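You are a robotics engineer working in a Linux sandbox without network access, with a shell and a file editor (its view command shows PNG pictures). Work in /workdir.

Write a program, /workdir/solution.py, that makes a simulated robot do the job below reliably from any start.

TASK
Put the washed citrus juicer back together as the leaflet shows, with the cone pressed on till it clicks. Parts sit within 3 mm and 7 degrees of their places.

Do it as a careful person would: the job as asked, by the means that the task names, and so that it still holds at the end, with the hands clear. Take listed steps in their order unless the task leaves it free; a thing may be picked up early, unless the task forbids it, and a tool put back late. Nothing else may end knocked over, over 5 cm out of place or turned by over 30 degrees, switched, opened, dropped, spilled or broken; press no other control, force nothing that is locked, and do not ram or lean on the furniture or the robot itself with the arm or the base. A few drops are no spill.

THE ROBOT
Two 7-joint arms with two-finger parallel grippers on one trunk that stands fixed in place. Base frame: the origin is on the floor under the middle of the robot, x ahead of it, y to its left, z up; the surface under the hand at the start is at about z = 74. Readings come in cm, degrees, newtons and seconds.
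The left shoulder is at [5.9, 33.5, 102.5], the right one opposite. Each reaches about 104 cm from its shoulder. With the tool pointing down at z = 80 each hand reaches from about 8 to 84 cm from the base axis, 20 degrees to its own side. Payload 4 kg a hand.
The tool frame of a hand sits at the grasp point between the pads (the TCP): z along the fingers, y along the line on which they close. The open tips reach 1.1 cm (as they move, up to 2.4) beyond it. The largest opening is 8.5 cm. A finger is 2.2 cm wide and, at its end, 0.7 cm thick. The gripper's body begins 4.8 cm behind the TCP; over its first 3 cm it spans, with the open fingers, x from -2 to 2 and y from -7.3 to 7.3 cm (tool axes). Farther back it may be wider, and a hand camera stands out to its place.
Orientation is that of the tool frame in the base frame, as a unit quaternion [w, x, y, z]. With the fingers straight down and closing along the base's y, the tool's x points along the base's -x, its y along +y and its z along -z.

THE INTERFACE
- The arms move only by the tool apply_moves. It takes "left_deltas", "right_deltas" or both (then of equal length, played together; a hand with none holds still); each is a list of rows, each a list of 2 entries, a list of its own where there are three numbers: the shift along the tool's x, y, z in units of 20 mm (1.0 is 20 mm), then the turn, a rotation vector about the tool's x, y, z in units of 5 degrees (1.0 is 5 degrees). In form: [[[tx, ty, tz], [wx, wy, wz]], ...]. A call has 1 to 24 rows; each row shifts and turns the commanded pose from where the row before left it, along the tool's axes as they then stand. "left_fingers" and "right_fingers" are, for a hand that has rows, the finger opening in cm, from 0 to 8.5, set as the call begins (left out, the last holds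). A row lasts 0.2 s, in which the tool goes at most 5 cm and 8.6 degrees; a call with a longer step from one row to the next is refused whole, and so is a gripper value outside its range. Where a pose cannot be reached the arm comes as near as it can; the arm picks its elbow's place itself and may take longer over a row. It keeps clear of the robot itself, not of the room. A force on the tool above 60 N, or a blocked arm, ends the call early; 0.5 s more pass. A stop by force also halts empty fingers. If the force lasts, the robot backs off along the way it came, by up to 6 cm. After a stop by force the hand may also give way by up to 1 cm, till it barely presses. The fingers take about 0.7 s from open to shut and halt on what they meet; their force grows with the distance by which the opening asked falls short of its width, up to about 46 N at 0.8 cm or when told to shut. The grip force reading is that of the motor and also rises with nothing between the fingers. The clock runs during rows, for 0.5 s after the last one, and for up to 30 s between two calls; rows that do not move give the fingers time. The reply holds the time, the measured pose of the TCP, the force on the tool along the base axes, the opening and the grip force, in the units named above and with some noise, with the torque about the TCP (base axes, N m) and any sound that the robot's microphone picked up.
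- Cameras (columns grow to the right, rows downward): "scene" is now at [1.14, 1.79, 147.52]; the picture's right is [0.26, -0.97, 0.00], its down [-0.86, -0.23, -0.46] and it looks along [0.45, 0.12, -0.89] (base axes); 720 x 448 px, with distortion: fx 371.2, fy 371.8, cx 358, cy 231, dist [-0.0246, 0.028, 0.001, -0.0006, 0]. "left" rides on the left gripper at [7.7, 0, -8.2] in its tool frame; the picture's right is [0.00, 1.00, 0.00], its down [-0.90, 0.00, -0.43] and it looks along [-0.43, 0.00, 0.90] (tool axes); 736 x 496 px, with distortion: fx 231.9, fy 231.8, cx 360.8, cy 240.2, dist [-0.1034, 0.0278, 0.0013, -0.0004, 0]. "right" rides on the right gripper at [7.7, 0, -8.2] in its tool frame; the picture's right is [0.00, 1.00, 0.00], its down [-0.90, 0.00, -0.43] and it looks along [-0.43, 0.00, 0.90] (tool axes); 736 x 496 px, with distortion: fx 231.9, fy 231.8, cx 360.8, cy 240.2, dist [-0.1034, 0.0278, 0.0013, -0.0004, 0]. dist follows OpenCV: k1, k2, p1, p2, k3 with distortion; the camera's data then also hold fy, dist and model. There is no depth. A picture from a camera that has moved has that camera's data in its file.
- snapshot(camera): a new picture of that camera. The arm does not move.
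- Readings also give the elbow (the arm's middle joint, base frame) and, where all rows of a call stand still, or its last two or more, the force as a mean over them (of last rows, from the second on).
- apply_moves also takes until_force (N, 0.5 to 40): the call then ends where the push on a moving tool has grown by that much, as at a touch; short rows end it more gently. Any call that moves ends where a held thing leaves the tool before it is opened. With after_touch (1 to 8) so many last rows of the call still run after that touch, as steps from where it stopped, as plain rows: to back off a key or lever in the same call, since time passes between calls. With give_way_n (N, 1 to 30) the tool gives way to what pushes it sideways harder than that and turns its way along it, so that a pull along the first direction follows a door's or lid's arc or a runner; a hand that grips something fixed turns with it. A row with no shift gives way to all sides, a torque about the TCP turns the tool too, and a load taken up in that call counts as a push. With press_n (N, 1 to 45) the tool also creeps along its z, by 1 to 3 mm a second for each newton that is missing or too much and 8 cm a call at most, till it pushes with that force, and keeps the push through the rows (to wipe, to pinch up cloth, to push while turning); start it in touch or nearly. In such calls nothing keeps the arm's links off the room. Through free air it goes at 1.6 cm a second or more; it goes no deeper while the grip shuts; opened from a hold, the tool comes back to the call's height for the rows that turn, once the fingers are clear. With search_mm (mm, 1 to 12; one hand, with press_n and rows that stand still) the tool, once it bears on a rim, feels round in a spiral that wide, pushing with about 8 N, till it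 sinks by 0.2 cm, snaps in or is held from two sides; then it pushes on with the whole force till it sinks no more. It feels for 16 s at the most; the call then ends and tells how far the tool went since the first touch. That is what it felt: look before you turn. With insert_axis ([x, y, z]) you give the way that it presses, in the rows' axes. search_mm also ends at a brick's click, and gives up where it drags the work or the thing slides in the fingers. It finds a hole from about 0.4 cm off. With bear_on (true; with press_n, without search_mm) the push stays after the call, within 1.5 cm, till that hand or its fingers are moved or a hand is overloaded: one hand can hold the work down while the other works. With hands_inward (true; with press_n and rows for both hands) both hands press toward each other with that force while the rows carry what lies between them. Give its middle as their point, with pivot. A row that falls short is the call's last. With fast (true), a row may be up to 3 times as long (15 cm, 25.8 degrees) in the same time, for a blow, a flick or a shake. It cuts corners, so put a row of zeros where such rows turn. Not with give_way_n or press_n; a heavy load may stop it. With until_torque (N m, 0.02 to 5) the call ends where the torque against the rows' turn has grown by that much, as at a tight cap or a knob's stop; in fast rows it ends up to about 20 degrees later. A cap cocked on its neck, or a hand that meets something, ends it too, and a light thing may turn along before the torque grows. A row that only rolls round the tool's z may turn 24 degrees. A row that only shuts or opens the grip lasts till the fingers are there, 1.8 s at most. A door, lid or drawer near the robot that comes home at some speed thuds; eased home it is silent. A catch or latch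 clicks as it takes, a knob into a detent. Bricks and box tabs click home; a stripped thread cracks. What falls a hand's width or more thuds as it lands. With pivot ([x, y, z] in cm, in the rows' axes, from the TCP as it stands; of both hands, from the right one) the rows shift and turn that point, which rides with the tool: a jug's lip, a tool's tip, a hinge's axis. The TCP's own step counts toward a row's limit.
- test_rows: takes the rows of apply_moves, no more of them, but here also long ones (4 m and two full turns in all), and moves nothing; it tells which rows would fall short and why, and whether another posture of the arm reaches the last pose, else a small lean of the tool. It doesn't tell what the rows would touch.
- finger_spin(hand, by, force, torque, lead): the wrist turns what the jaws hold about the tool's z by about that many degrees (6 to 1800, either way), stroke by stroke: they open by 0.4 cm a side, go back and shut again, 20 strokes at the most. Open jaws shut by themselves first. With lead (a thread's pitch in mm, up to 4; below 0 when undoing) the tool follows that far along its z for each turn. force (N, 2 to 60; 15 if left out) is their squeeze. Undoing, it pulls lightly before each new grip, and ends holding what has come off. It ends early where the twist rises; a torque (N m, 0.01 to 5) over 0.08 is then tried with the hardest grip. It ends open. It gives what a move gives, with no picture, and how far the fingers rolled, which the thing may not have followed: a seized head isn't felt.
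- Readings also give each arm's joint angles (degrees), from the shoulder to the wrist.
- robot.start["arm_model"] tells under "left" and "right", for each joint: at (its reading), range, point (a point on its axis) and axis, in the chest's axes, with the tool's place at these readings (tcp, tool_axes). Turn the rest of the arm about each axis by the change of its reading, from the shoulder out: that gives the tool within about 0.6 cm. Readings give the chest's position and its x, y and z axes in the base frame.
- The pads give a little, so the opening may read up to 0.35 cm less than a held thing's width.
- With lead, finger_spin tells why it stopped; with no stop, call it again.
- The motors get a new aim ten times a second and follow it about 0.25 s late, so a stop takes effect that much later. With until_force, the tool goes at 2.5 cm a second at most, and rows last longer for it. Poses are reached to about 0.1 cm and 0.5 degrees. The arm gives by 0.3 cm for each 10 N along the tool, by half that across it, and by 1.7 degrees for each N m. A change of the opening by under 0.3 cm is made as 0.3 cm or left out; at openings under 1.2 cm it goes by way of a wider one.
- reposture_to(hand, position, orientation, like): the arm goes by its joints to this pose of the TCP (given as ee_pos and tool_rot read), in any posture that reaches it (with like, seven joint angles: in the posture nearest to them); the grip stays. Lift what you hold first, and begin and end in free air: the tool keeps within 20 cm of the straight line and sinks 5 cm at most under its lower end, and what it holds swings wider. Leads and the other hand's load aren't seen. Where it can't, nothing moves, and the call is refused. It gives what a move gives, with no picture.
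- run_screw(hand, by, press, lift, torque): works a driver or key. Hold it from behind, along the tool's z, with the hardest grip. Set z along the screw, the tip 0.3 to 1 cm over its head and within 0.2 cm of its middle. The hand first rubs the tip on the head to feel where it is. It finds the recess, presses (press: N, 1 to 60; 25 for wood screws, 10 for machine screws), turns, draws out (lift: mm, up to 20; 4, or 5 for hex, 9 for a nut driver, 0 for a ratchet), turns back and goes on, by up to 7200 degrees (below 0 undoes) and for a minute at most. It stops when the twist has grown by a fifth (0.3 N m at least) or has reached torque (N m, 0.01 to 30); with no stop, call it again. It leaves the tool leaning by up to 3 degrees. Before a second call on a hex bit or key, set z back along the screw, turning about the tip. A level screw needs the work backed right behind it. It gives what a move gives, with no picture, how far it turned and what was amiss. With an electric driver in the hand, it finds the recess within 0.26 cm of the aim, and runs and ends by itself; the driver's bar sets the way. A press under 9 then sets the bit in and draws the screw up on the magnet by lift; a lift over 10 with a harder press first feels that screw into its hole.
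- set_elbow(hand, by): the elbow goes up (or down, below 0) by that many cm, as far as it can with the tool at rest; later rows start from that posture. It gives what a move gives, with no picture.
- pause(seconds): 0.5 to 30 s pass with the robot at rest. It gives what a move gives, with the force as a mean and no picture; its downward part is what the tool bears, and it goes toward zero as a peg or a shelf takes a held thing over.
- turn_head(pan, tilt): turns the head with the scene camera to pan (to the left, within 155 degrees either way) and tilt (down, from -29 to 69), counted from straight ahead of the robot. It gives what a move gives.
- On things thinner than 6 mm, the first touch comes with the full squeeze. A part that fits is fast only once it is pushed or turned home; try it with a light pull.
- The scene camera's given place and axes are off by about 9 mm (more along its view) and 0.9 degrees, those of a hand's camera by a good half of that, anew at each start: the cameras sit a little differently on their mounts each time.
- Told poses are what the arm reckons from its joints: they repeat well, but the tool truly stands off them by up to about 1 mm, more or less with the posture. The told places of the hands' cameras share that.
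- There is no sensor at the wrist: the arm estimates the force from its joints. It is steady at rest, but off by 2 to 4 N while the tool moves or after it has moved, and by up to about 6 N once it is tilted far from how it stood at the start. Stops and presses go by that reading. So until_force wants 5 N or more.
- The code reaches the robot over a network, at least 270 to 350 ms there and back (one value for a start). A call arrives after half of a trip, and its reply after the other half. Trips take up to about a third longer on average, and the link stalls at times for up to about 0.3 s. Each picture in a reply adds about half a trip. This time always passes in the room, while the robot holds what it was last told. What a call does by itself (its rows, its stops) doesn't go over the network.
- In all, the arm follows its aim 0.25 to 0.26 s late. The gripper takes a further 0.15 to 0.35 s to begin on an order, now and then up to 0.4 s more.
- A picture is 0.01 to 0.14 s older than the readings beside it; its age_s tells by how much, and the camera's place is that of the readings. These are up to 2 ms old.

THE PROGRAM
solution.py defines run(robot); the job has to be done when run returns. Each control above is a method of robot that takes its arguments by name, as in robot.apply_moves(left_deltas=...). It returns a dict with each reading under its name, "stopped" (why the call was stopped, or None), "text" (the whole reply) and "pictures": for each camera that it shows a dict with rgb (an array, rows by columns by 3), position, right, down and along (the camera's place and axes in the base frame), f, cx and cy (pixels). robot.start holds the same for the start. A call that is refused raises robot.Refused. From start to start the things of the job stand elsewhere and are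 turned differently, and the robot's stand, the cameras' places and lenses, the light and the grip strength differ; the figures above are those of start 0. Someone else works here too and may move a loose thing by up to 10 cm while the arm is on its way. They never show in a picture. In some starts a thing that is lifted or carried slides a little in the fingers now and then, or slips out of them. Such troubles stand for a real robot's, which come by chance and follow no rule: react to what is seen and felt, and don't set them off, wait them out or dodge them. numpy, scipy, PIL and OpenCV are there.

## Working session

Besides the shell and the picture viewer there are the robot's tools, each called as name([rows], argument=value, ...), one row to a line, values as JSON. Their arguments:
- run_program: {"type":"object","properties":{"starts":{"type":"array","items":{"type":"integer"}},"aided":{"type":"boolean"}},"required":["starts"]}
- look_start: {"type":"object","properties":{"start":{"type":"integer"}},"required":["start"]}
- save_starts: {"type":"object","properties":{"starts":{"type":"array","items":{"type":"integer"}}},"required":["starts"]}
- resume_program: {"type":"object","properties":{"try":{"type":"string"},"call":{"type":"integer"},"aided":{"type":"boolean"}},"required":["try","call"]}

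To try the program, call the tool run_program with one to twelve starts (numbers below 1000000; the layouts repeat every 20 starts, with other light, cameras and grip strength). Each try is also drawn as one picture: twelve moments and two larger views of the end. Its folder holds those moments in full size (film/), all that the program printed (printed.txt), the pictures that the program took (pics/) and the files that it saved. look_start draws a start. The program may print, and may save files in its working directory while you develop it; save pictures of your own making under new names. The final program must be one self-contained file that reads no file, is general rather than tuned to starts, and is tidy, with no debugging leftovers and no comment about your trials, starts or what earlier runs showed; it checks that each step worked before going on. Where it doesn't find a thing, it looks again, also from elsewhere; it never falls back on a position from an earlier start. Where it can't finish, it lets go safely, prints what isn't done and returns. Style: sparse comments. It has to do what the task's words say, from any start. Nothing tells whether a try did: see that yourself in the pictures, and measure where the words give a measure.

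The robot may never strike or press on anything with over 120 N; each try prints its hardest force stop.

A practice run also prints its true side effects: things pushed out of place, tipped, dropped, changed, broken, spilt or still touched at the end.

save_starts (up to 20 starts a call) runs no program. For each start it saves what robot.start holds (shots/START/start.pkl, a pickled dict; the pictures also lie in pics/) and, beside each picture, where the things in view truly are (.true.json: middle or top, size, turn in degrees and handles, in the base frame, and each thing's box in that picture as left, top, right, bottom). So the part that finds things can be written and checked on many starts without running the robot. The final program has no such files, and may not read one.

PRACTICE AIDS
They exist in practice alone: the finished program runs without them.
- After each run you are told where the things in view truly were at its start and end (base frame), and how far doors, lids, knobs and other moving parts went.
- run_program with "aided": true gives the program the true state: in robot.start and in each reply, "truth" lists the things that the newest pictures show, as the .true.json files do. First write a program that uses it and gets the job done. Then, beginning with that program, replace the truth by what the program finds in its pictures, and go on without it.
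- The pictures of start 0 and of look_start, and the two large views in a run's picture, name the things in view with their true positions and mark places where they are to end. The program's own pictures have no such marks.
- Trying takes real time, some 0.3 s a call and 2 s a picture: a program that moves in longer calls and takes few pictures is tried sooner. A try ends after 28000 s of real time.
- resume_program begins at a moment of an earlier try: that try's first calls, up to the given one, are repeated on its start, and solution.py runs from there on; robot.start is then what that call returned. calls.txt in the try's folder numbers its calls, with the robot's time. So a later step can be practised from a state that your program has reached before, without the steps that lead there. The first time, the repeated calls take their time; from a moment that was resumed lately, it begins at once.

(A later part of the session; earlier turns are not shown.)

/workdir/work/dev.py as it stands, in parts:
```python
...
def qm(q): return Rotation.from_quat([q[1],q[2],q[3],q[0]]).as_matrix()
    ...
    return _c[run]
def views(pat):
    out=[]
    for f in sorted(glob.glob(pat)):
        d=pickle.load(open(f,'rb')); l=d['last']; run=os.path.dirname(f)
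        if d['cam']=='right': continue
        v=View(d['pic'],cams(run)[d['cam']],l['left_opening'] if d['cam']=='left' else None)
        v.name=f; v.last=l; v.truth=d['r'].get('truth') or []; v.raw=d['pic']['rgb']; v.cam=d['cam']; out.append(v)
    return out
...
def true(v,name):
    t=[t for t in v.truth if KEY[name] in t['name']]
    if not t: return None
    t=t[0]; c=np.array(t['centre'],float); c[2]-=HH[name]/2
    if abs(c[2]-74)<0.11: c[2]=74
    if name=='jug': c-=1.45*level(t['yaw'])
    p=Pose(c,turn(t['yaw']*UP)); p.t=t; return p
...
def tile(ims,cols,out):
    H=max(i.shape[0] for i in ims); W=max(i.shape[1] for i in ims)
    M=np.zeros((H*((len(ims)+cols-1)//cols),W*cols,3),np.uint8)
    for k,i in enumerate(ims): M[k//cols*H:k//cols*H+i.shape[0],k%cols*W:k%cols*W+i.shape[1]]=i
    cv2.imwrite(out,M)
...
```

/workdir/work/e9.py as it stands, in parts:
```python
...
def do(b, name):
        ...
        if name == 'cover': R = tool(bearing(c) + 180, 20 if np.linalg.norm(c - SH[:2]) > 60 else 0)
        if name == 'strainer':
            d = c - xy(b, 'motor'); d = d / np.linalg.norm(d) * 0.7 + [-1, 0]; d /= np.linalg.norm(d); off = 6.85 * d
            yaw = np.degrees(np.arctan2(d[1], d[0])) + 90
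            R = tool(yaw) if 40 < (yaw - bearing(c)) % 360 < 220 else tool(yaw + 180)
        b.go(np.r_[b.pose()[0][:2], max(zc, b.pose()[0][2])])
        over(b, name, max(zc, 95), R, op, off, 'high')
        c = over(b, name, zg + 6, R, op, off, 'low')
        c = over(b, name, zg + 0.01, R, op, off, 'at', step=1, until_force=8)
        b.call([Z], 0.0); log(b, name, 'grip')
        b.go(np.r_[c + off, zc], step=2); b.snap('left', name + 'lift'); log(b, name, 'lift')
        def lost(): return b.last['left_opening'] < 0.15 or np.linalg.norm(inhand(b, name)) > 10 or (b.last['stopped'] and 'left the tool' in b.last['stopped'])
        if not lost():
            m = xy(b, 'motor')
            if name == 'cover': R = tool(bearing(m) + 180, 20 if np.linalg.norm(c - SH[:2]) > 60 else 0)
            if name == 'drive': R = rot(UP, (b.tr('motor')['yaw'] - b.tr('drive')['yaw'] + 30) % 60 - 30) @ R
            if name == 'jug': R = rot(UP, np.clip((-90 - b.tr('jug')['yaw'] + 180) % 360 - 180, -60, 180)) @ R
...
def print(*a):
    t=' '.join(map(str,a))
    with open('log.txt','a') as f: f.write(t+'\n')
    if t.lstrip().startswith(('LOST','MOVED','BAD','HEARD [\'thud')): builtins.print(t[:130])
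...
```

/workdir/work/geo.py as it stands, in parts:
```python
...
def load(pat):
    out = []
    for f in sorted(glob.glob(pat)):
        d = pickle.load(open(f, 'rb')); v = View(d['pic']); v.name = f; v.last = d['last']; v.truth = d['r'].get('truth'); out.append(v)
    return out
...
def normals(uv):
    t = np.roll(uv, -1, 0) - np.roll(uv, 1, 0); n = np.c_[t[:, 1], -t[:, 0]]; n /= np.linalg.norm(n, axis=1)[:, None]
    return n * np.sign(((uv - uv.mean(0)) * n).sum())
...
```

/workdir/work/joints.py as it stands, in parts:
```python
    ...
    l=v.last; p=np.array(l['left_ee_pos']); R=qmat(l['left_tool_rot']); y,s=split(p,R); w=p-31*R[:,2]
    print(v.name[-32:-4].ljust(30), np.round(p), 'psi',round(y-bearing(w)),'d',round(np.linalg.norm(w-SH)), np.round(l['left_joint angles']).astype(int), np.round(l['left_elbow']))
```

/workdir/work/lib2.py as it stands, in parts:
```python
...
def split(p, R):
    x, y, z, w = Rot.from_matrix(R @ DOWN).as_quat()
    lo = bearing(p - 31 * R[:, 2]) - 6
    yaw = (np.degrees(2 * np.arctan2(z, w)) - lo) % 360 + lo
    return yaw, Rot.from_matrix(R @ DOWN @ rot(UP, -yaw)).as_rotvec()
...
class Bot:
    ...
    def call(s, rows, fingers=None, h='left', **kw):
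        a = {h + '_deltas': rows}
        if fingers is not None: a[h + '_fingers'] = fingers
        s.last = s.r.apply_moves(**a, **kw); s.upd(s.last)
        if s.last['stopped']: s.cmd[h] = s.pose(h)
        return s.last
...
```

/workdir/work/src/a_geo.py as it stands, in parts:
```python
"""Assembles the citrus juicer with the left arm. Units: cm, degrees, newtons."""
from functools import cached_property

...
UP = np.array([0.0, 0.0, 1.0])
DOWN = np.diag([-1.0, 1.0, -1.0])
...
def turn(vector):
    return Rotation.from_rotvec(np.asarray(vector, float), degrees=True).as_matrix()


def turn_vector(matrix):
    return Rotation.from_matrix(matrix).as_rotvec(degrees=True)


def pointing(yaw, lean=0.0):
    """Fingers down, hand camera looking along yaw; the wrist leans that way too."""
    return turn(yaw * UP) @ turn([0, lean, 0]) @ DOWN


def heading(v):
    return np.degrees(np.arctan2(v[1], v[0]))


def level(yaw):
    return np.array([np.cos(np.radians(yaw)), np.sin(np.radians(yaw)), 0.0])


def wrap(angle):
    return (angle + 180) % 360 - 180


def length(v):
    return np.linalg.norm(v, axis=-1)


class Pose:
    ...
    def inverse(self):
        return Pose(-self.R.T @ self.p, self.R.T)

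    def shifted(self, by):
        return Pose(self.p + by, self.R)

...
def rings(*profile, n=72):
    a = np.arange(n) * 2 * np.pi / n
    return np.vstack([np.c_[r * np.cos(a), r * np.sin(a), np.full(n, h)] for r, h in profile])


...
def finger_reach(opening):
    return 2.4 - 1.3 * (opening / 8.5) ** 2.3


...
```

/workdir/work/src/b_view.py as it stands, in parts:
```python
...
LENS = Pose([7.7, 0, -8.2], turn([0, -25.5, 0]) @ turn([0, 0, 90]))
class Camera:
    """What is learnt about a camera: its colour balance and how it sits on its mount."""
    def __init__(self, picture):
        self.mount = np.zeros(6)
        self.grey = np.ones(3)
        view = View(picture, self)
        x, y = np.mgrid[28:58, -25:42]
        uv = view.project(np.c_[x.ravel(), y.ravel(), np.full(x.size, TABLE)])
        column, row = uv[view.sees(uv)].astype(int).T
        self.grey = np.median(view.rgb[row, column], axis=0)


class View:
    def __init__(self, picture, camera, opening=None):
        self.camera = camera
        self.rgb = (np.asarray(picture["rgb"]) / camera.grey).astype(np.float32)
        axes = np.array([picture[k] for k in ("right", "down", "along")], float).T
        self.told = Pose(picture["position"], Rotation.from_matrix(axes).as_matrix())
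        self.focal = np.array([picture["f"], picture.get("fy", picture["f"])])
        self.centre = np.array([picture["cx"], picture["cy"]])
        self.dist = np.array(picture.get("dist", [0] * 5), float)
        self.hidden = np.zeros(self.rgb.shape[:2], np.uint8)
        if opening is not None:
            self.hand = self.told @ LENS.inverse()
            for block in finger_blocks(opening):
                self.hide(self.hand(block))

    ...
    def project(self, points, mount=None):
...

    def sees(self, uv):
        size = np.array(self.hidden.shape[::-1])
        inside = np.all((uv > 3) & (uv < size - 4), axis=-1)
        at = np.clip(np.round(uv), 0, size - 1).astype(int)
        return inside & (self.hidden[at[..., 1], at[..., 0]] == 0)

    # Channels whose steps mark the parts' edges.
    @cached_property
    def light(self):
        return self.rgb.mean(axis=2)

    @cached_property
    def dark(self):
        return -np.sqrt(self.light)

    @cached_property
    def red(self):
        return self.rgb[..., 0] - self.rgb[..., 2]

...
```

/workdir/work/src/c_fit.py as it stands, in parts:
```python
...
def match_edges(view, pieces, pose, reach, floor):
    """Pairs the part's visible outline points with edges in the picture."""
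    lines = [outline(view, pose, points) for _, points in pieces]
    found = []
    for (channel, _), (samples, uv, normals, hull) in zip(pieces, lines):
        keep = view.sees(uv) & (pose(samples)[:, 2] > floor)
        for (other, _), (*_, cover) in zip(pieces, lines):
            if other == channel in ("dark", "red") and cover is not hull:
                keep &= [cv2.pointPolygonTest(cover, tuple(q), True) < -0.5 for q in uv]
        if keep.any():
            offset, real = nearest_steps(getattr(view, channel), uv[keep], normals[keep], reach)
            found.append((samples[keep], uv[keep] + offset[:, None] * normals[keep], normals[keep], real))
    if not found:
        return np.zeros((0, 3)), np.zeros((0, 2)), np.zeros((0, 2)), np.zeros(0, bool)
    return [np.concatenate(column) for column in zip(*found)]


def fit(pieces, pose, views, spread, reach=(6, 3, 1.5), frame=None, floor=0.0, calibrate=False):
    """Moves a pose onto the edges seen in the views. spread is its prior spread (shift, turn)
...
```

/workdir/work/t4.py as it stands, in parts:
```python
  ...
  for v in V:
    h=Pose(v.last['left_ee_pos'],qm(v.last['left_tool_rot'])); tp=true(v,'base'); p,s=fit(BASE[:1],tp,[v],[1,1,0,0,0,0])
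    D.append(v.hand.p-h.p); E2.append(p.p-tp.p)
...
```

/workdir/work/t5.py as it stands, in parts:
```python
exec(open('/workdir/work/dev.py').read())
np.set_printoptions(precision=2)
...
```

```bash
cd /workdir; python - <<'EOF'
s=open('work/src/b_view.py').read()
s=s.replace("""    @cached_property
    def green(self):
        return -self.red
""","""    @cached_property
    def gap(self):
        return -self.red
""").replace("""    def __init__(self, picture, camera, opening=None):""","""    def __init__(self, picture, camera, tcp=None, opening=0.0):""").replace("""        if opening is not None:
            self.hand = self.told @ LENS.inverse()
""","""        if tcp is not None:
            self.hand = Pose(tcp, self.told.R @ LENS.R.T)
            self.told = self.hand @ LENS
""")
open('work/src/b_view.py','w').write(s)
s=open('work/dev.py').read()
s=s.replace("l['left_opening'] if d['cam']=='left' else None)","l['left_ee_pos'] if d['cam']=='left' and d.get('settled') else None if d['cam']!='left' else camtcp(d['pic']),l['left_opening'])")
s=s.replace("def views(pat):","def camtcp(pic): return (Pose(pic['position'],np.array([pic[k] for k in ('right','down','along')]).T)@LENS.inverse()).p\ndef views(pat):")
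open('work/dev.py','w').write(s)
EOF
cat > work/src/d_parts.py <<'EOF'


# ---------------------------------------------------------------- the parts

# A part's frame stands at the middle of its underside; the jug's x points along its handle.
SHAPES = {
    "base": [("light", rings((7.0, 7.0), (7.14, 4.05))), ("dark", rings((1.11, 7.8), (1.11, 6.3), n=24))],
    "spindle": [("dark", rings((0.58, 0), (0.58, 1.8), n=24)), ("dark", rings((0.8, 1.8), (0.8, 6.5), n=24)),
                ("dark", rings((0.53, 6.5), (0.53, 8.47), (0.38, 8.8), n=24))],
    "jug": [("glint", rings((6.82, 6.8))), ("shade", rings((6.52, 6.8))), ("glint", rings((6.13, 0.45))),
            ("glint", rings((1.54, 5.58), n=24)), ("shade", rings((1.23, 5.58), n=24)),
            ("red", rod(0.59, (7.2, 5.9), (9.3, 5.85))), ("red", rod(0.59, (9.9, 5.2), (9.9, 2.4))),
            ("red", rod(0.59, (7.2, 1.65), (9.35, 1.8)))],
    "strainer": [("red", rings((7.03, 3.0), (6.96, 0.9), (5.75, 0))), ("gap", rings((1.01, 0.36), n=24))],
    "cone": [("pale", rings((2.73, 0), (2.83, 1), (2.72, 2), (2.36, 3), (1.94, 3.8), (1.43, 4.5),
                            (0.88, 5), (0.1, 5.2), n=36))],
    "cover": [("red", rings((1.16, 5.9), (1.16, 7.5), (1.06, 7.7), n=24)),
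              ("glint", rings((6.4, 0), (6.6, 2), (6.5, 3.5), (5.95, 4.5), (5.06, 5.4)))],
}

# What surrounds an upright part's axis: (colour, height, inner radius, outer radius, share wanted).
LOOKS = {
    "base": [("bright", 6.6, 3.0, 6.6, 0.95), ("dull", 7.4, 0, 0.7, 0.9), ("dull", 7.0, 8.5, 10, 0.4)],
    "holder": [("wood", 2.0, 1.5, 2.7, 0.8), ("grey", 2.0, 5.0, 6.0, 0.8)],
    "jug": [("rim", 6.8, 6.5, 6.85, 0.8), ("orange", 4.5, 7.5, 11, 0.012), ("grey", 3.0, 0, 6.0, 0.7)],
    "strainer": [("orange", 2.4, 5.6, 6.8, 0.98), ("orange", 0.4, 3.0, 5.0, 0.3), ("other", 3.0, 7.6, 9.0, 0.95)],
    "cone": [("cream", 2.0, 0, 2.6, 0.98), ("grey", 2.0, 3.8, 4.8, 0.8)],
    "cover": [("orange", 7.0, 0, 1.1, 0.98), ("grey", 6.5, 2.3, 4.5, 0.98)],
}


def colour_mask(rgb, colour):
    r, g, b = np.moveaxis(rgb, -1, 0)
    warm, light, yellow = (r - b) / (r + 0.15), rgb.mean(axis=-1), g / (r + 1e-3)
    if colour == "rim":
        return np.clip((light - cv2.GaussianBlur(light, (0, 0), 1.5)) / 0.02, -1, 1) * (warm < 0.3)
    orange = (warm > 0.48) & (yellow > 0.33) & (yellow < 0.66)
    bright = (light > 1.15) & (warm > 0.04) & (warm < 0.4)
    return {"orange": orange, "other": ~orange, "bright": bright, "dull": ~bright,
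            "wood": (warm > 0.28) & (yellow > 0.66) & (yellow < 0.88),
            "cream": (warm > 0.11) & (warm < 0.36) & (yellow > 0.84) & (light > 0.55),
            "grey": (warm < 0.11) & (light > 0.35) & (light < 1.9)}[colour]


def candidates(name, view, z):
    """Places where an upright part with its underside at z may stand, with scores, the best first."""
    cell = 0.25
    x, y = np.mgrid[12:80:cell, -42:66:cell]
    smooth = cv2.GaussianBlur(view.rgb, (0, 0), 0.7)
    score = np.ones(x.shape)
    for colour, height, inner, outer, wanted in LOOKS[name]:
        uv = view.project(np.stack([x, y, np.full(x.shape, z + height)], -1)).astype(np.float32)
        seen = view.sees(uv).astype(np.float32)
        mask = colour_mask(cv2.remap(smooth, uv, None, cv2.INTER_LINEAR), colour) * seen
        n = int(outer / cell)
        radius = cell * np.hypot(*np.mgrid[-n:n + 1, -n:n + 1])
        ring = ((radius >= inner) & (radius <= outer)).astype(np.float32)
        hits, area = (cv2.filter2D(m, -1, ring / ring.sum(), borderType=cv2.BORDER_CONSTANT) for m in (mask, seen))
        share = hits / np.maximum(area, 0.6) / wanted
        score *= np.clip(share, 0, 1) * (1 + 0.01 * np.clip(share, 0, 2))
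    found = []
    while len(found) < 4 and score.max() > 0.3:
        k = np.unravel_index(score.argmax(), score.shape)
        found.append((score[k], np.array([x[k], y[k], z])))
        score[np.hypot(x - x[k], y - y[k]) < 4] = 0
    return found


def handle_heading(view, place):
    angles = np.arange(0, 360, 3)
    handle = np.vstack([points[::6] for _, points in SHAPES["jug"][-3:]]) * (1, 0.5, 1)
    uv = view.project(np.array([Pose(place, turn(a * UP))(handle) for a in angles])).astype(np.float32)
    hits = colour_mask(cv2.remap(view.rgb, uv, None, cv2.INTER_LINEAR), "orange")
    return angles[hits.mean(axis=1).argmax()]
EOF
cat > work/t6.py <<'EOF'
exec(open('/workdir/work/dev.py').read())
import time
for s in range(20):
    st=pickle.load(open(f'shots/{s}/start.pkl','rb'))
    for cam in sys.argv[1:]:
        pic=st['pictures'][cam]; v=View(pic,Camera(pic),st['left_ee_pos'] if cam=='left' else None,8.5); v.truth=json.load(open(f'shots/{s}/pics/000_{cam}.true.json'))['things']
        out=f'{s:2d} {cam[0]}'; t0=time.time()
        for nm in LOOKS:
            c=candidates(nm,v,TABLE); tp=true(v,nm)
            if tp is None: out+=f' | {nm[:4]} ---  ---  '+(f'{c[0][0]:.2f}' if c else '    '); continue
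            good=[k for k in c if length(k[1]-tp.p)<3.5]; bad=[k for k in c if length(k[1]-tp.p)>=3.5]
            out+=f' | {nm[:4]} '+(f'{good[0][0]:.2f} {length(good[0][1]-tp.p):.1f} ' if good else 'MISS     ')+(f'{bad[0][0]:.2f}' if bad else '    ')
            if nm=='jug' and good: out+=' %4d'%wrap(handle_heading(v,good[0][1])-tp.t['yaw'])
        print(out)
print(time.time()-t0)
EOF
python work/t6.py scene
```

```text
 0 s | base 1.04 0.4 0.84 | hold 1.03 0.6 1.02 | jug 1.05 0.9 0.69   -2 | stra 1.04 0.4 0.40 | cone 1.02 0.4 0.71 | cove 1.02 1.0 0.88
 1 s | base 1.04 2.0 1.03 | hold 1.03 2.1 1.02 | jug 0.73 0.4 0.45   -2 | stra 1.04 2.0 0.36 | cone 1.02 1.9 0.63 | cove 1.02 0.9 1.02
 2 s | base 1.04 3.3 1.03 | hold 1.03 2.8 1.02 | jug 1.05 1.7 0.65    0 | stra 1.04 3.2 0.37 | cone 1.02 2.9 0.80 | cove 1.02 1.9 0.80
 3 s | base 1.04 0.9 1.03 | hold 1.03 1.1 0.49 | jug 0.98 0.3 0.33   -1 | stra 0.98 0.4 0.42 | cone 1.02 0.5 0.62 | cove 1.02 0.6 0.99
 4 s | base 1.04 1.8 0.93 | hold 1.03 1.2 0.62 | jug 0.65 1.7 0.52    0 | stra 1.04 1.6 0.36 | cone 1.02 0.8 0.88 | cove 1.00 2.5 1.00
 5 s | base 1.04 1.1 1.03 | hold 1.03 1.0 0.46 | jug 1.04 0.4 0.57    0 | stra 1.04 0.7 0.38 | cone 1.02 0.5 0.63 | cove 1.02 0.2 0.85
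 6 s | base 1.04 0.5 0.83 | hold 1.02 0.5 0.59 | jug 0.86 0.9 0.39    0 | stra 1.04 0.5 0.40 | cone 1.02 0.4 0.84 | cove 1.02 1.1 1.00
 7 s | base 1.04 1.3 0.95 | hold 1.02 0.6 0.52 | jug 1.05 0.7 0.41    1 | stra 1.04 0.8 0.38 | cone 1.02 0.7 0.63 | cove 1.02 0.8 1.01
 8 s | base 1.04 0.3 1.03 | hold 1.03 0.6 1.02 | jug 1.05 0.6 0.86   -1 | stra 1.02 0.1 0.41 | cone 1.02 0.3 0.81 | cove 1.02 1.1 0.99
 9 s | base 1.04 0.5 1.03 | hold 1.03 0.5 0.62 | jug 1.05 1.3 0.65    1 | stra 1.02 1.1 0.38 | cone 1.02 0.6 0.86 | cove 1.02 1.5 1.01
10 s | base 1.04 1.8 1.03 | hold 1.02 1.5 0.57 | jug 1.05 2.0 0.39    0 | stra 0.99 1.8 0.41 | cone 1.02 1.7 0.76 | cove 1.01 2.3 0.85
11 s | base 1.04 1.7 0.88 | hold 1.03 0.1 0.56 | jug 1.00 1.2 0.66    2 | stra 0.98 0.9 0.40 | cone 1.02 0.7 1.02 | cove 1.02 1.2 0.82
12 s | base 1.04 1.0 1.04 | hold 1.02 0.4 1.02 | jug 1.05 0.2 0.45   -1 | stra 0.88 0.9 0.42 | cone 1.02 0.5 0.74 | cove 1.02 0.5 0.88
13 s | base 1.04 1.0 1.02 | hold 1.03 1.1 0.84 | jug 0.87 1.0 0.70   -1 | stra 0.95 1.7 0.41 | cone 1.02 2.1 0.57 | cove 1.02 1.5 1.01
14 s | base 1.04 1.1 0.69 | hold 1.02 1.3 0.88 | jug 1.05 1.2 0.74    2 | stra 1.01 1.9 0.41 | cone 0.97 1.3 0.80 | cove 1.02 1.5 0.99
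15 s | base 1.04 1.6 1.03 | hold 1.03 1.2 1.02 | jug 1.03 0.2 0.45    1 | stra 1.04 1.6 0.36 | cone 1.02 1.1 0.69 | cove 1.02 0.2 0.98
16 s | base 1.04 2.4 1.02 | hold 1.02 2.3 1.02 | jug 1.04 1.4 0.68    0 | stra 1.04 2.6 0.40 | cone 1.02 2.2 0.73 | cove 1.02 1.8 0.81
17 s | base 1.04 1.7 0.95 | hold 1.03 1.9 1.02 | jug 0.85 0.8 0.48    1 | stra 0.99 1.4 0.40 | cone 1.02 1.3 0.56 | cove 1.02 0.2 0.99
18 s | base 1.04 2.5 0.89 | hold 1.03 2.0 1.02 | jug 1.04 1.2 0.42   -1 | stra 1.04 2.2 0.38 | cone 1.02 1.9 0.58 | cove 1.01 1.2 0.91
19 s | base 1.04 0.6 1.02 | hold 1.03 0.4 0.54 | jug 1.04 0.7 0.46    1 | stra 0.92 0.8 0.43 | cone 1.02 1.1 0.78 | cove 1.02 1.2 1.01
0.6082661151885986
```

```bash
cd /workdir; python - <<'EOF'
s=open('work/src/d_parts.py').read()
s=s.replace('"holder": [("wood", 2.0, 1.5, 2.7, 0.8), ("grey", 2.0, 5.0, 6.0, 0.8)],','"spindle": [("wood", 1.6, 1.5, 2.7, 0.8), ("grey", 1.6, 4.8, 5.8, 0.95)],')
s=s.replace('("grey", 2.0, 3.8, 4.8, 0.8)','("grey", 2.0, 3.8, 4.8, 0.9)')
s+='''

def sightings(name, view, z, near=None, within=0.0):
    """Upright poses of a part whose colours and outline both match the view, the best first."""
    found = []
    for score, place in candidates(name, view, z):
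        if near is not None and length((place - near)[:2]) > within:
            continue
        pose = Pose(place, turn(UP * handle_heading(view, place)) if name == "jug" else None)
        pixels = view.focal[0] / length(place - view.pose().p)
        pose, (share,) = fit(SHAPES[name], pose, [view], [1, 1, 0, 0, 0, 5 * (name == "jug")],
                             reach=(pixels, 0.5 * pixels, 2.5, 1.5), floor=z + 1.7 * (name == "spindle"))
        found.append((score * share, pose, score, share))
    return sorted(found, key=lambda f: -f[0])
'''
open('work/src/d_parts.py','w').write(s)
EOF
cat > work/t6.py <<'EOF'
exec(open('/workdir/work/dev.py').read())
def line(v,names,z=None):
    out=''
    for nm in names:
        tp=true(v,nm); c=sightings(nm,v,z or TABLE+0.4*(nm=='spindle'))
        if tp is None: out+=f' |{nm[:4]} ---  ---    '+(f'{c[0][0]:.2f}' if c else '    '); continue
        good=[k for k in c if length(k[1].p-tp.p)<3.7]; bad=[k for k in c if length(k[1].p-tp.p)>=3.7]
        out+=f' |{nm[:4]} '+(f'{good[0][2]:.2f}*{good[0][3]:.2f} {length((good[0][1].p-tp.p)[:2]):.2f} ' if good else 'MISS           ')+(f'{bad[0][0]:.2f}' if bad else '    ')
    return out
if __name__=='__main__':
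  for s in range(20):
    st=pickle.load(open(f'shots/{s}/start.pkl','rb'))
    for cam in sys.argv[1:]:
        pic=st['pictures'][cam]; v=View(pic,Camera(pic),st['left_ee_pos'] if cam=='left' else None,8.5); v.truth=json.load(open(f'shots/{s}/pics/000_{cam}.true.json'))['things']
        print(f'{s:2d}'+line(v,LOOKS))
EOF
time python work/t6.py scene
```

```text
 0 |base 1.04*0.91 0.86 0.28 |spin 1.02*0.68 0.65 0.18 |jug 1.05*0.93 0.91 0.16 |stra 1.04*0.95 0.69 0.07 |cone 1.02*0.80 0.45 0.20 |cove 1.02*0.60 0.82 0.28
 1 |base 1.04*0.64 1.37 0.31 |spin 1.02*0.68 1.51 0.12 |jug 0.73*0.69 0.44 0.11 |stra 1.04*0.71 1.68 0.05 |cone 1.02*0.80 1.89 0.08 |cove 1.02*0.46 1.09 0.22
 2 |base 1.04*0.84 1.94 0.28 |spin 1.02*0.60 2.10 0.15 |jug 1.05*0.92 1.82 0.16 |stra 1.04*0.96 2.55 0.04 |cone 1.02*0.76 2.40 0.17 |cove 1.02*0.65 1.82 0.23
 3 |base 1.04*0.94 0.33 0.38 |spin 1.02*0.72 0.25 0.01 |jug 0.98*0.89 0.17 0.09 |stra 0.98*1.00 0.44 0.08 |cone 1.02*0.80 0.34 0.15 |cove 1.02*0.65 0.33 0.31
 4 |base 1.04*0.72 1.03 0.26 |spin 1.02*0.52 0.75 0.08 |jug 0.65*0.56 1.78 0.11 |stra 1.04*0.81 0.98 0.05 |cone 1.02*0.68 0.60 0.19 |cove 1.00*0.65 2.63 0.38
 5 |base 1.04*0.81 0.20 0.29 |spin 1.02*0.64 0.20 0.05 |jug 1.04*0.92 0.34 0.15 |stra 1.04*1.00 0.23 0.09 |cone 1.02*0.68 0.23 0.11 |cove 1.02*0.74 0.52 0.23
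 6 |base 1.04*0.79 0.91 0.25 |spin 1.02*0.64 0.72 0.04 |jug 0.86*0.88 1.00 0.08 |stra 1.04*0.94 0.94 0.06 |cone 1.02*0.92 0.72 0.10 |cove 1.02*0.57 1.04 0.17
 7 |base 1.04*0.81 0.63 0.30 |spin 1.02*0.60 0.33 0.13 |jug 1.05*0.94 0.68 0.12 |stra 1.04*0.95 0.49 0.07 |cone 1.02*0.80 0.25 0.09 |cove 1.02*0.72 0.83 0.18
 8 |base 1.04*0.85 0.80 0.24 |spin 1.02*0.68 0.29 0.11 |jug 1.05*0.95 0.55 0.28 |stra 1.02*1.00 0.63 0.07 |cone 1.02*0.76 0.34 0.25 |cove 1.02*0.74 0.78 0.22
 9 |base 1.04*0.88 1.57 0.34 |spin 1.02*0.56 0.94 0.10 |jug 1.05*0.86 1.45 0.19 |stra 1.02*1.00 1.16 0.07 |cone 1.02*0.64 1.02 0.15 |cove 1.02*0.62 1.40 0.45
10 |base 1.04*0.93 2.42 0.32 |spin 1.02*0.64 2.11 0.08 |jug 1.05*0.91 2.02 0.09 |stra 0.99*1.00 2.54 0.11 |cone 1.02*0.68 2.11 0.11 |cove 1.01*0.80 2.23 0.23
11 |base 1.04*0.89 1.55 0.30 |spin 1.02*0.64 0.83 0.08 |jug 1.00*0.74 1.29 0.15 |stra 0.98*0.99 1.41 0.08 |cone 1.02*0.68 1.01 0.23 |cove 1.02*0.52 0.80 0.27
12 |base 1.04*0.96 0.58 0.30 |spin 1.02*0.80 0.99 0.14 |jug 1.05*0.94 0.19 0.14 |stra 0.88*0.93 1.54 0.09 |cone 0.97*0.76 1.45 0.12 |cove 1.02*0.72 0.43 0.31
13 |base 1.04*0.63 1.45 0.30 |spin 1.02*0.72 1.68 0.14 |jug 0.87*0.79 0.84 0.18 |stra 0.95*0.67 2.17 0.08 |cone 1.02*0.80 2.03 0.17 |cove 1.02*0.81 1.29 0.21
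14 |base 1.04*0.72 1.74 0.19 |spin 1.02*0.72 1.87 0.31 |jug 1.05*0.75 1.21 0.16 |stra 1.01*0.71 2.38 0.08 |cone 0.97*0.88 1.70 0.24 |cove 1.02*0.72 1.55 0.17
15 |base 1.04*0.78 0.49 0.38 |spin 1.02*0.64 0.61 0.07 |jug 1.03*0.70 0.25 0.10 |stra 1.04*0.82 1.11 0.06 |cone 1.00*0.56 1.02 0.10 |cove 1.02*0.70 0.25 0.23
16 |base 1.04*0.77 1.89 0.27 |spin 1.02*0.68 1.89 0.14 |jug 1.04*0.94 1.44 0.19 |stra 1.04*0.97 2.21 0.05 |cone 1.02*0.84 2.19 0.24 |cove 1.02*0.69 1.85 0.16
17 |base 1.04*0.79 0.82 0.29 |spin 1.02*0.64 1.35 0.11 |jug 0.85*0.65 0.76 0.11 |stra 0.99*0.88 1.46 0.09 |cone 1.02*0.72 1.21 0.10 |cove 1.02*0.68 0.08 0.30
18 |base 1.04*0.72 1.35 0.30 |spin 1.02*0.76 1.25 0.15 |jug 1.04*0.93 1.31 0.10 |stra 1.04*0.99 1.36 0.04 |cone 1.02*0.84 1.38 0.15 |cove 1.01*0.65 1.51 0.14
19 |base 1.04*0.93 1.12 0.35 |spin 1.02*0.52 0.64 0.06 |jug 1.04*0.87 0.79 0.11 |stra 0.92*1.00 1.39 0.09 |cone 1.02*0.60 0.88 0.20 |cove 1.02*0.57 1.01 0.27
real	0m30.338s
user	0m30.283s
sys	0m0.495s
```

```bash
cd /workdir; cat > work/t7.py <<'EOF'
exec(open('/workdir/work/t6.py').read().split("if __name__")[0])
for nm,tag in [('spindle','drive'),('jug','jug'),('strainer','strainer'),('cone','cone'),('cover','cover')]:
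    for run in RUNS:
        print(run[-2:],''.join(line(v,[nm]) for st in ('high','low','at') for v in views(f'{run}/snap*_{tag}{st}.pkl')[-1:]))
for run in RUNS:
    print(run[-2:],''.join(line(v,[nm],z) for nm,z,t in [('base',74,'01_cal'),('base',74,'motor_drive'),('base',74,'motor_jug'),('base',74,'jugdone'),('strainer',86,'motor_cone'),('strainer',86,'motor_cover')] for v in views(f'{run}/snap*{t}.pkl')[-1:]))
EOF
time python work/t7.py
```

```text
t2  |spin 1.02*1.00 0.08 0.06 |spin 1.02*0.90 0.04 0.03 |spin 0.99*0.58 0.08 0.01
t3  |spin 1.02*0.85 0.18 0.11 |spin 1.02*0.64 0.20 0.00 |spin 0.98*0.63 0.25     
t4  |spin 1.02*0.88 0.08 0.04 |spin 1.02*0.77 0.04 0.05 |spin 0.99*0.85 0.11     
t5  |spin 1.02*0.92 0.22 0.07 |spin 1.02*0.71 0.15      |spin 0.92*0.78 0.03 0.00
t6  |spin 1.02*0.97 0.04 0.05 |spin 1.02*0.79 0.05 0.02 |spin 0.95*0.77 0.18     
t7  |spin 1.02*1.00 0.16      |spin 1.02*0.76 0.18      |spin 0.95*0.74 0.26 0.05
t8  |spin 1.02*0.96 0.05 0.03 |spin 1.00*0.88 0.09 0.05 |spin 0.93*0.66 0.18     
t9  |spin 1.02*0.76 0.14 0.04 |spin 1.02*0.64 0.04 0.05 |spin 0.94*0.11 1.27 0.04
t2  |jug 1.03*0.96 0.04 0.08 |jug 0.91*0.84 0.03 0.11 |jug 0.73*0.72 0.05 0.10
t3  |jug 1.01*0.95 0.30 0.11 |jug 0.96*0.89 0.30 0.07 |jug 0.45*0.79 0.25 0.08
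t4  |jug 1.05*0.91 0.17 0.07 |jug MISS           0.06 |jug MISS           0.06
t5  |jug 1.04*0.90 0.10 0.11 |jug 0.52*0.84 0.11 0.08 |jug MISS           0.09
t6  |jug 0.94*0.94 0.13 0.07 |jug 0.93*0.85 0.11 0.07 |jug 0.79*0.73 0.09 0.06
t7  |jug 0.81*0.92 0.11 0.12 |jug 0.78*0.90 0.06 0.08 |jug MISS               
t8  |jug 0.94*0.91 0.11 0.10 |jug 0.82*0.88 0.10 0.10 |jug 0.58*0.18 3.37 0.09
t9  |jug 1.00*0.87 0.07 0.10 |jug MISS           0.10 |jug MISS               
t2  |stra 1.04*0.97 0.09 0.06 |stra 1.04*0.93 0.10 0.08 |stra 1.01*0.70 0.10 0.07
t3  |stra 1.04*1.00 0.34 0.06 |stra 1.04*0.98 0.28 0.08 |stra 1.03*0.96 0.29 0.06
t4  |stra 1.04*1.00 0.10 0.08 |stra 1.04*0.92 0.03 0.09 |stra 1.02*0.96 0.07 0.04
t5  |stra 1.04*0.94 0.23 0.05 |stra 1.04*0.94 0.13 0.09 |stra 0.99*0.88 0.11 0.06
t6  |stra 1.04*1.00 0.05 0.05 |stra 1.04*0.97 0.06 0.07 |stra 0.97*0.66 0.08 0.07
t7  |stra 1.04*1.00 0.15 0.06 |stra 1.04*0.97 0.09 0.09 |stra 0.99*0.89 0.10 0.11
t8  |stra 1.04*0.98 0.07 0.05 |stra 1.04*0.95 0.09 0.06 |stra 1.01*0.95 0.10 0.06
t9  |stra 0.92*0.99 0.13 0.07 |stra 0.95*0.95 0.02 0.09 |stra 0.94*0.91 0.06 0.06
t2  |cone 1.02*1.00 0.04 0.13 |cone 0.88*0.67 0.07      |cone 0.46*0.46 0.10     
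t3  |cone 1.02*1.00 0.20 0.07 |cone 1.02*0.69 0.13      |cone 0.74*0.64 0.15     
t4  |cone 1.02*1.00 0.19 0.19 |cone 1.02*0.74 0.15 0.05 |cone 0.73*0.55 0.12 0.14
t5  |cone 1.02*0.91 0.20 0.13 |cone 1.02*0.68 0.10 0.17 |cone 0.84*0.67 0.01 0.09
t6  |cone 1.02*1.00 0.07 0.07 |cone 1.01*0.74 0.09      |cone 1.01*0.70 0.08     
t7  |cone 1.02*0.96 0.20 0.25 |cone 1.02*0.72 0.17      |cone 0.42*0.55 0.11     
t8  |cone 1.02*1.00 0.15 0.15 |cone 1.02*0.68 0.10 0.07 |cone 0.91*0.72 0.11 0.05
t9  |cone 1.02*1.00 0.15 0.25 |cone 1.02*0.70 0.07 0.14 |cone 0.94*0.58 0.04     
t2  |cove 0.78*0.37 0.05 0.07 |cove 1.02*0.80 0.01      |cove 1.02*0.79 0.01 0.05
t3  |cove 0.94*0.34 0.29 0.16 |cove 1.02*0.58 0.24 0.05 |cove 1.02*0.66 0.20     
t4  |cove 0.96*0.31 0.05      |cove 1.02*0.62 0.07      |cove 1.01*0.76 0.11     
t5  |cove 0.95*0.32 0.10 0.15 |cove 1.02*0.65 0.06      |cove 1.01*0.68 0.08     
t6 
t7  |cove 0.99*0.23 0.08 0.12 |cove 1.02*0.61 0.07 0.08 |cove 1.01*0.73 0.10     
t8  |cove 1.01*0.57 0.14      |cove 1.02*0.72 0.14      |cove 1.02*0.59 0.18     
t9  |cove 0.65*0.31 0.71 0.29 |cove 0.99*0.49 0.09 0.16 |cove 0.66*0.55 0.18 0.16
t2  |base 0.97*0.93 0.09 0.15 |base 0.99*0.87 0.10 0.20 |base 0.99*0.91 0.08 0.11 |base 0.94*0.73 0.12 0.08 |stra 0.66*0.64 0.08      |stra MISS               
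t3  |base 1.04*0.99 0.27 0.15 |base 0.98*0.84 0.30 0.17 |base 1.03*0.24 0.97 0.15 |base 0.90*0.71 0.32 0.14 |stra 0.65*0.58 0.22      |stra MISS               
t4  |base 1.04*0.97 0.05 0.12 |base 0.95*0.91 0.07 0.23 |base 0.83*0.33 0.90 0.27 |base 0.95*0.31 0.92 0.14 |stra 0.63*0.50 0.12      |stra MISS               
t5  |base 0.94*0.90 0.14 0.22 |base 0.90*0.86 0.20 0.13 |base 0.79*0.14 3.48 0.16 |base 0.79*0.67 0.20 0.20 |stra 0.76*0.61 0.09 0.04 |stra MISS               
t6  |base 0.96*0.96 0.06 0.16 |base 0.93*0.93 0.07 0.07 |base 0.88*0.90 0.08 0.19 |base 0.63*0.84 0.12 0.11
t7  |base 0.89*0.96 0.15 0.21 |base 0.84*0.89 0.11 0.07 |base 0.89*0.84 0.11 0.14 |base 0.64*0.77 0.06 0.12 |stra 0.73*0.23 0.20 0.05 |stra MISS               
t8  |base 0.95*0.86 0.11 0.17 |base 1.00*0.89 0.09 0.20 |base 0.96*0.37 0.91 0.19 |base 0.98*0.74 0.08 0.28 |stra 0.76*0.63 0.08 0.03 |stra MISS               
t9  |base 0.95*0.97 0.07 0.30 |base 0.90*0.89 0.09 0.16 |base 0.86*0.33 0.87 0.17 |base 0.80*0.78 0.08 0.19 |stra 0.75*0.62 0.03      |stra MISS               
real	0m43.570s
user	0m43.569s
sys	0m0.779s
```

```bash
cd /workdir; python - <<'EOF'
s=open('work/src/c_fit.py').read()
s=s.replace('''            found.append((samples[keep], uv[keep] + offset[:, None] * normals[keep], normals[keep], real))
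    if not found:
        return np.zeros((0, 3)), np.zeros((0, 2)), np.zeros((0, 2)), np.zeros(0, bool)
''','''            found.append((samples[keep], uv[keep] + offset[:, None] * normals[keep], normals[keep], real))
    if not found:
        return np.zeros((0, 3)), np.zeros((0, 2)), np.zeros((0, 2)), np.zeros(0, bool)
''')
open('work/src/c_fit.py','w').write(s)
s=open('work/src/d_parts.py').read()
s=s[:s.index('def sightings')]+'''def sightings(name, view, z):
    """Upright poses of a part whose colours and outline both match the view, the best first."""
    found = []
    slack = view.camera.slack
    for score, place in candidates(name, view, z):
        pose = Pose(place, turn(UP * handle_heading(view, place)) if name == "jug" else None)
        pixels = view.focal[0] / length(place - view.pose().p)
        pose, (share,) = fit(SHAPES[name], pose, [view], [1, 1, slack, slack, slack, 5 * (name == "jug")],
                             reach=(pixels, 0.5 * pixels, 2.5, 1.5), floor=hidden_below(name, pose))
        if score * share > 0.2:
            found.append((score * share, Pose([*pose.p[:2], z], turn(UP * heading(pose.R[:, 0])))))
    return sorted(found, key=lambda f: -f[0])


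def hidden_below(name, pose):
    """A standing spindle has its foot out of sight."""
    return pose.p[2] + 1.7 if name == "spindle" and pose.tilt < 10 else 0.0
'''
s=s.replace('''# A part's frame stands''','''@dataclass
class Part:
    radius: float
    height: float
    seat: float = 0.0       # its underside above the table, when in place
    pinch: float = 0.0      # how high up the pads take it
    offset: float = 0.0     # how far from its axis
    depth: float = 0.0      # how far beyond the TCP
    lowest: float = 0.0     # how far down the finger tips may go
    width: float = 0.0      # the opening when it is held
    opening: float = 0.0    # the opening to come down with
    lean: float = 0.0       # how far the hand may lean from its axis


PARTS = {
    "base": Part(7.2, 7.8),
    "spindle": Part(0.9, 8.8, 6.2, 5.2, 0.0, 0.9, 1.8, 1.67, 4.0, 90),
    "jug": Part(7.0, 6.8, 6.2, 4.4, 0.0, 1.2, 0.7, 3.04, 4.6, 20),
    "strainer": Part(7.05, 3.0, 12.0, 2.3, 6.85, 1.75, 1.65, 0.4, 2.5, 0),
    "cone": Part(2.85, 5.2, 12.8, 1.2, 0.0, 1.2, 0.25, 5.58, 7.3, 70),
    "cover": Part(6.6, 7.7, 13.4, 6.9, 0.0, 1.2, 5.9, 2.38, 5.0, 30),
}

# A part's frame stands''')
open('work/src/d_parts.py','w').write(s)
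s=open('work/src/a_geo.py').read()
s=s.replace("from functools import cached_property","from dataclasses import dataclass\nfrom functools import cached_property")
open('work/src/a_geo.py','w').write(s)
s=open('work/src/b_view.py').read()
s=s.replace("        self.mount = np.zeros(6)\n","        self.mount = np.zeros(6)\n        self.slack = 0.8\n")
open('work/src/b_view.py','w').write(s)
EOF
cat > work/src/e_arm.py <<'EOF'


# ---------------------------------------------------------------- the arm

SHOULDER = np.array([5.9, 33.5, 102.5])
UPPER_ARM, FOREARM, WRIST = 42.0, 40.0, 31.0
STILL = [[0.0, 0.0, 0.0], [0.0, 0.0, 0.0]]


class Missed(Exception):
    """A step went wrong and can be tried again."""


class Dropped(Missed):
    pass


class Unfinished(Exception):
    pass


def posture(hand):
    """With the elbow up: the wrist's bearing and distance, its bend, and the hand's roll (0 to 360)."""
    wrist = hand.p - WRIST * hand.axis - SHOULDER
    distance, side = length(wrist), level(heading(wrist) + 90)
    droop = np.arccos(np.clip((distance ** 2 + FOREARM ** 2 - UPPER_ARM ** 2) / (2 * distance * FOREARM), -1, 1))
    forearm = turn(side * np.degrees(droop)) @ wrist / distance
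    hinge = np.cross(forearm, hand.axis)
    hinge = (hinge * np.copysign(1, hinge @ side) + 0.1 * side) @ hand.R
    return heading(wrist), distance, np.degrees(np.arccos(forearm @ hand.axis)), (90 + heading(hinge) - 180) % 360


def strain(hand):
    """Grows as a pose nears the arm's limits; over 10 it is hardly reached."""
    _, distance, bend, roll = posture(hand)
    over = np.array([(36 - distance) / 2.5, (distance - 66) / 3.5, (bend - 90) / 7, (abs(roll - 180) - 125) / 15])
    return np.sum(np.maximum(over, 0) ** 2) + 0.3 * abs(roll - 180) / 180


def swing_twist(R):
    _, _, z, w = Rotation.from_matrix(R @ DOWN).as_quat()
    yaw = np.degrees(2 * np.arctan2(z, w))
    return turn_vector(R @ DOWN @ turn(-yaw * UP)), yaw


class Arm:
    def __init__(self, robot, side):
        self.robot, self.side, self.state = robot, side, robot.start
        self.aim = self.pose
        self.holding = None
        self.sounds = ""

    def read(self, key):
        return self.state[f"{self.side}_{key}"]

    @property
    def pose(self):
        w, x, y, z = self.read("tool_rot")
        return Pose(self.read("ee_pos"), Rotation.from_quat([x, y, z, w]).as_matrix())

    def take(self, reply):
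        self.state = reply
        self.sounds += str(reply.get("heard") or "")
        if reply["stopped"]:
            self.aim = self.pose
        if self.holding and self.read("opening") < 0.35 * self.holding:
            self.holding = None
            raise Dropped
        return reply["stopped"]

    def send(self, rows, fingers=None, **options):
        options[self.side + "_deltas"] = rows
        if fingers is not None:
            options[self.side + "_fingers"] = float(fingers)
        return self.take(self.robot.apply_moves(**options))

    def set_fingers(self, opening):
        self.holding = None
        self.send([STILL], opening)

    def rows_to(self, goal, step):
        """Rows from the aim to goal that turn the hand the way its last joint has room for."""
        (swing, yaw), (swing_to, yaw_to) = swing_twist(self.aim.R), swing_twist(goal.R)
        spin, shift = wrap(yaw_to - yaw), goal.p - self.aim.p
        if self.side == "left" and (abs(spin) > 15 or length(shift[:2]) > 8):
            bearing, _, _, roll = posture(goal)
            needed = bearing + roll - posture(self.aim)[0] - (180 - self.read("joint angles")[6])
            spin = needed + wrap(spin - needed)
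        count = int(np.ceil(max(length(shift) / step, (abs(spin) + length(swing_to - swing)) / 8, 1)))
        frames = [turn(swing + f * (swing_to - swing)) @ pointing(yaw + f * spin)
                  for f in np.linspace(0, 1, count + 1)]
        return [[(shift @ a / count / 2).tolist(), (turn_vector(a.T @ b) / 5).tolist()]
                for a, b in zip(frames, frames[1:])]

    def move(self, goal, step=4.0, fingers=None, touch=None):
        """Goes to goal in a straight line. With touch (a force), tells whether it met something first."""
        options = {"until_force": touch} if touch else {}
        for _ in range(3):
            rows = self.rows_to(goal, step) + [STILL]
            self.aim, stop = goal, None
            while rows and not stop:
                stop, rows = self.send(rows[:24], fingers, **options), rows[24:]
            if not stop or "left the tool" not in stop:
                break
        if stop and touch and "force" in stop:
            return True
        miss = length(self.pose.p - goal.p) + 0.1 * length(turn_vector(self.pose.R @ goal.R.T))
        if miss > 0.4:
            self.aim = self.pose
        if miss > 1.2:
            note("short", goal.p, self.pose.p, miss, self.read("joint angles"), stop)  #DEV
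            raise Missed("the arm could not get there")
        return False

    def ease_down(self, goal, point):
        """Comes down to goal in short steps, each trimming the hand's error at a point of the tool frame."""
        for height in (0.9, 0.45, 0.0):
            if height < 0.9:
                error = (self.aim(point) - self.pose(point)) * (1, 1, 0)
                note("   trim", error[:2])  #DEV
                self.aim = self.aim.shifted(-error)
            self.move(goal.shifted(height * UP), step=1.0, touch=8 if height < 0.9 else None)

    def rise(self, z):
        if z > self.aim.p[2] + 0.05:
            self.move(Pose([*self.aim.p[:2], z], self.aim.R), step=2.0 if self.holding else 3.0)

    def straighten(self):
        """Takes up the elbow-up posture in free air, with the last joint in the middle of its range."""
        self.rise(106)
        goal = Pose([42, 20, 108], pointing(90))
        bearing, _, bend, roll = posture(goal)
        x, y, z, w = Rotation.from_matrix(goal.R).as_quat()
        self.take(self.robot.reposture_to(hand=self.side, position=goal.p.tolist(), orientation=[w, x, y, z],
                                          like=[-bearing, 10, 0, 90, 0, bend, 180 - roll]))
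        self.aim = self.pose


def hand_spheres(opening):
    """Centres and radii that cover the hand and wrist, in the tool frame; the finger tips come first."""
    y = opening / 2
    spheres = np.array([(x, s * (y + 0.35), finger_reach(opening) - 0.5, 0.5) for x in (-0.7, 0.7) for s in (-1, 1)]
                       + [(0, s * (y + 1.3), z, 1.8) for z in (-3.3, -6) for s in (-1, 1)]
                       + [(8.3, 0, -9.5, 2.9), (5, 0, -12, 3), (0, 0, -9, 4.2), (0, 0, -14, 5),
                          (0, 0, -21, 7), (0, 0, -31, 8)])
    return spheres[:, :3], spheres[:, 3]


def grip_on(name, pose, twist, lean):
    """The hand's pose that pinches a part, turned about its axis by twist and leaning from it by lean."""
    part = PARTS[name]
    R = pointing(twist, lean)
    hand = Pose(part.pinch * UP + part.offset * R[:, 1] - part.depth * R[:, 2], R)
    tips = [(x, 0, finger_reach(part.width)) for x in (-1.1, 1.1)]
    hand = pose @ hand.shifted(UP * max(0, part.lowest - hand(tips)[:, 2].min()))
    return hand.shifted(UP * max(0, pose(body(name))[:, 2].min() + 0.15 - hand(tips)[:, 2].min()))


@cache
def body(name):
    return np.vstack([points[::3] for _, points in SHAPES[name]])
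EOF
sed -i 's/from functools import cached_property/from functools import cache, cached_property/' work/src/a_geo.py
cat > work/t8.py <<'EOF'
exec(open('/workdir/work/dev.py').read())
for v in views('runs/011_start8/snap_0[1-5]*')+views('runs/011_start8/snap_*at.pkl')[::2]+views('runs/011_start6/snap_07*'):
    print(np.round(posture(v.hand)),round(strain(v.hand),1),np.round(v.last['left_joint angles']))
ims=[]
for s in (3,4,8):
    st=pickle.load(open(f'shots/{s}/start.pkl','rb')); pic=st['pictures']['scene']; v=View(pic,Camera(pic)); im=cv2.resize((255*(pic['rgb']/255)**.6).astype(np.uint8)[...,::-1],None,fx=2,fy=2)
    for h in ('left','right'):
        H=Pose(st[h+'_ee_pos'],qm(st[h+'_tool_rot'])); c,r=hand_spheres(8.5)
        for q,rr in zip(H(c),r): cv2.circle(im,tuple(np.round(v.project(q)*2).astype(int)),int(2*rr*v.focal[0]/((q-v.told.p)@v.told.axis)),(0,255,0),1)
    ims.append(im[:380,150:1300])
tile(ims,1,'work/a.png')
EOF
python work/t8.py
```

```text
[-21.  49.  57.  39.] 1.3 [  1.  32. -30.  97.  18.  56. 125.]
[-17.  45.  51. 126.] 0.1 [ 12.  28.  -6. 106.   4.  46.  51.]
[-19.  52.  61. 217.] 0.1 [ 30.  29.  18.  93. -10.  59. -28.]
[-24.  49.  54. 302.] 0.2 [  47.   34.   37.  100.  -24.   55. -100.]
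[-10.  38.  63. 110.] 0.1 [ 15.   6.   7. 120.  -1.  54.  73.]
[-10.  31.  36. 110.] 3.4 [ 13.  25.   6. 132.  -7.  22.  78.]
[24. 34. 33. 35.] 2.6 [-23.  31.   2. 127.  -4.  22. 150.]
[ 8. 39. 35. 51.] 0.3 [ -5.  34.   6. 119.  -7.  27. 137.]
[-41.  30.  28.  40.] 6.1 [ 36.  33.  -6. 134.  14.  14. 127.]
[-35.  38.  54. 180.] 0.0 [ 42.  32.  10. 121.  -6.  45.   8.]
```

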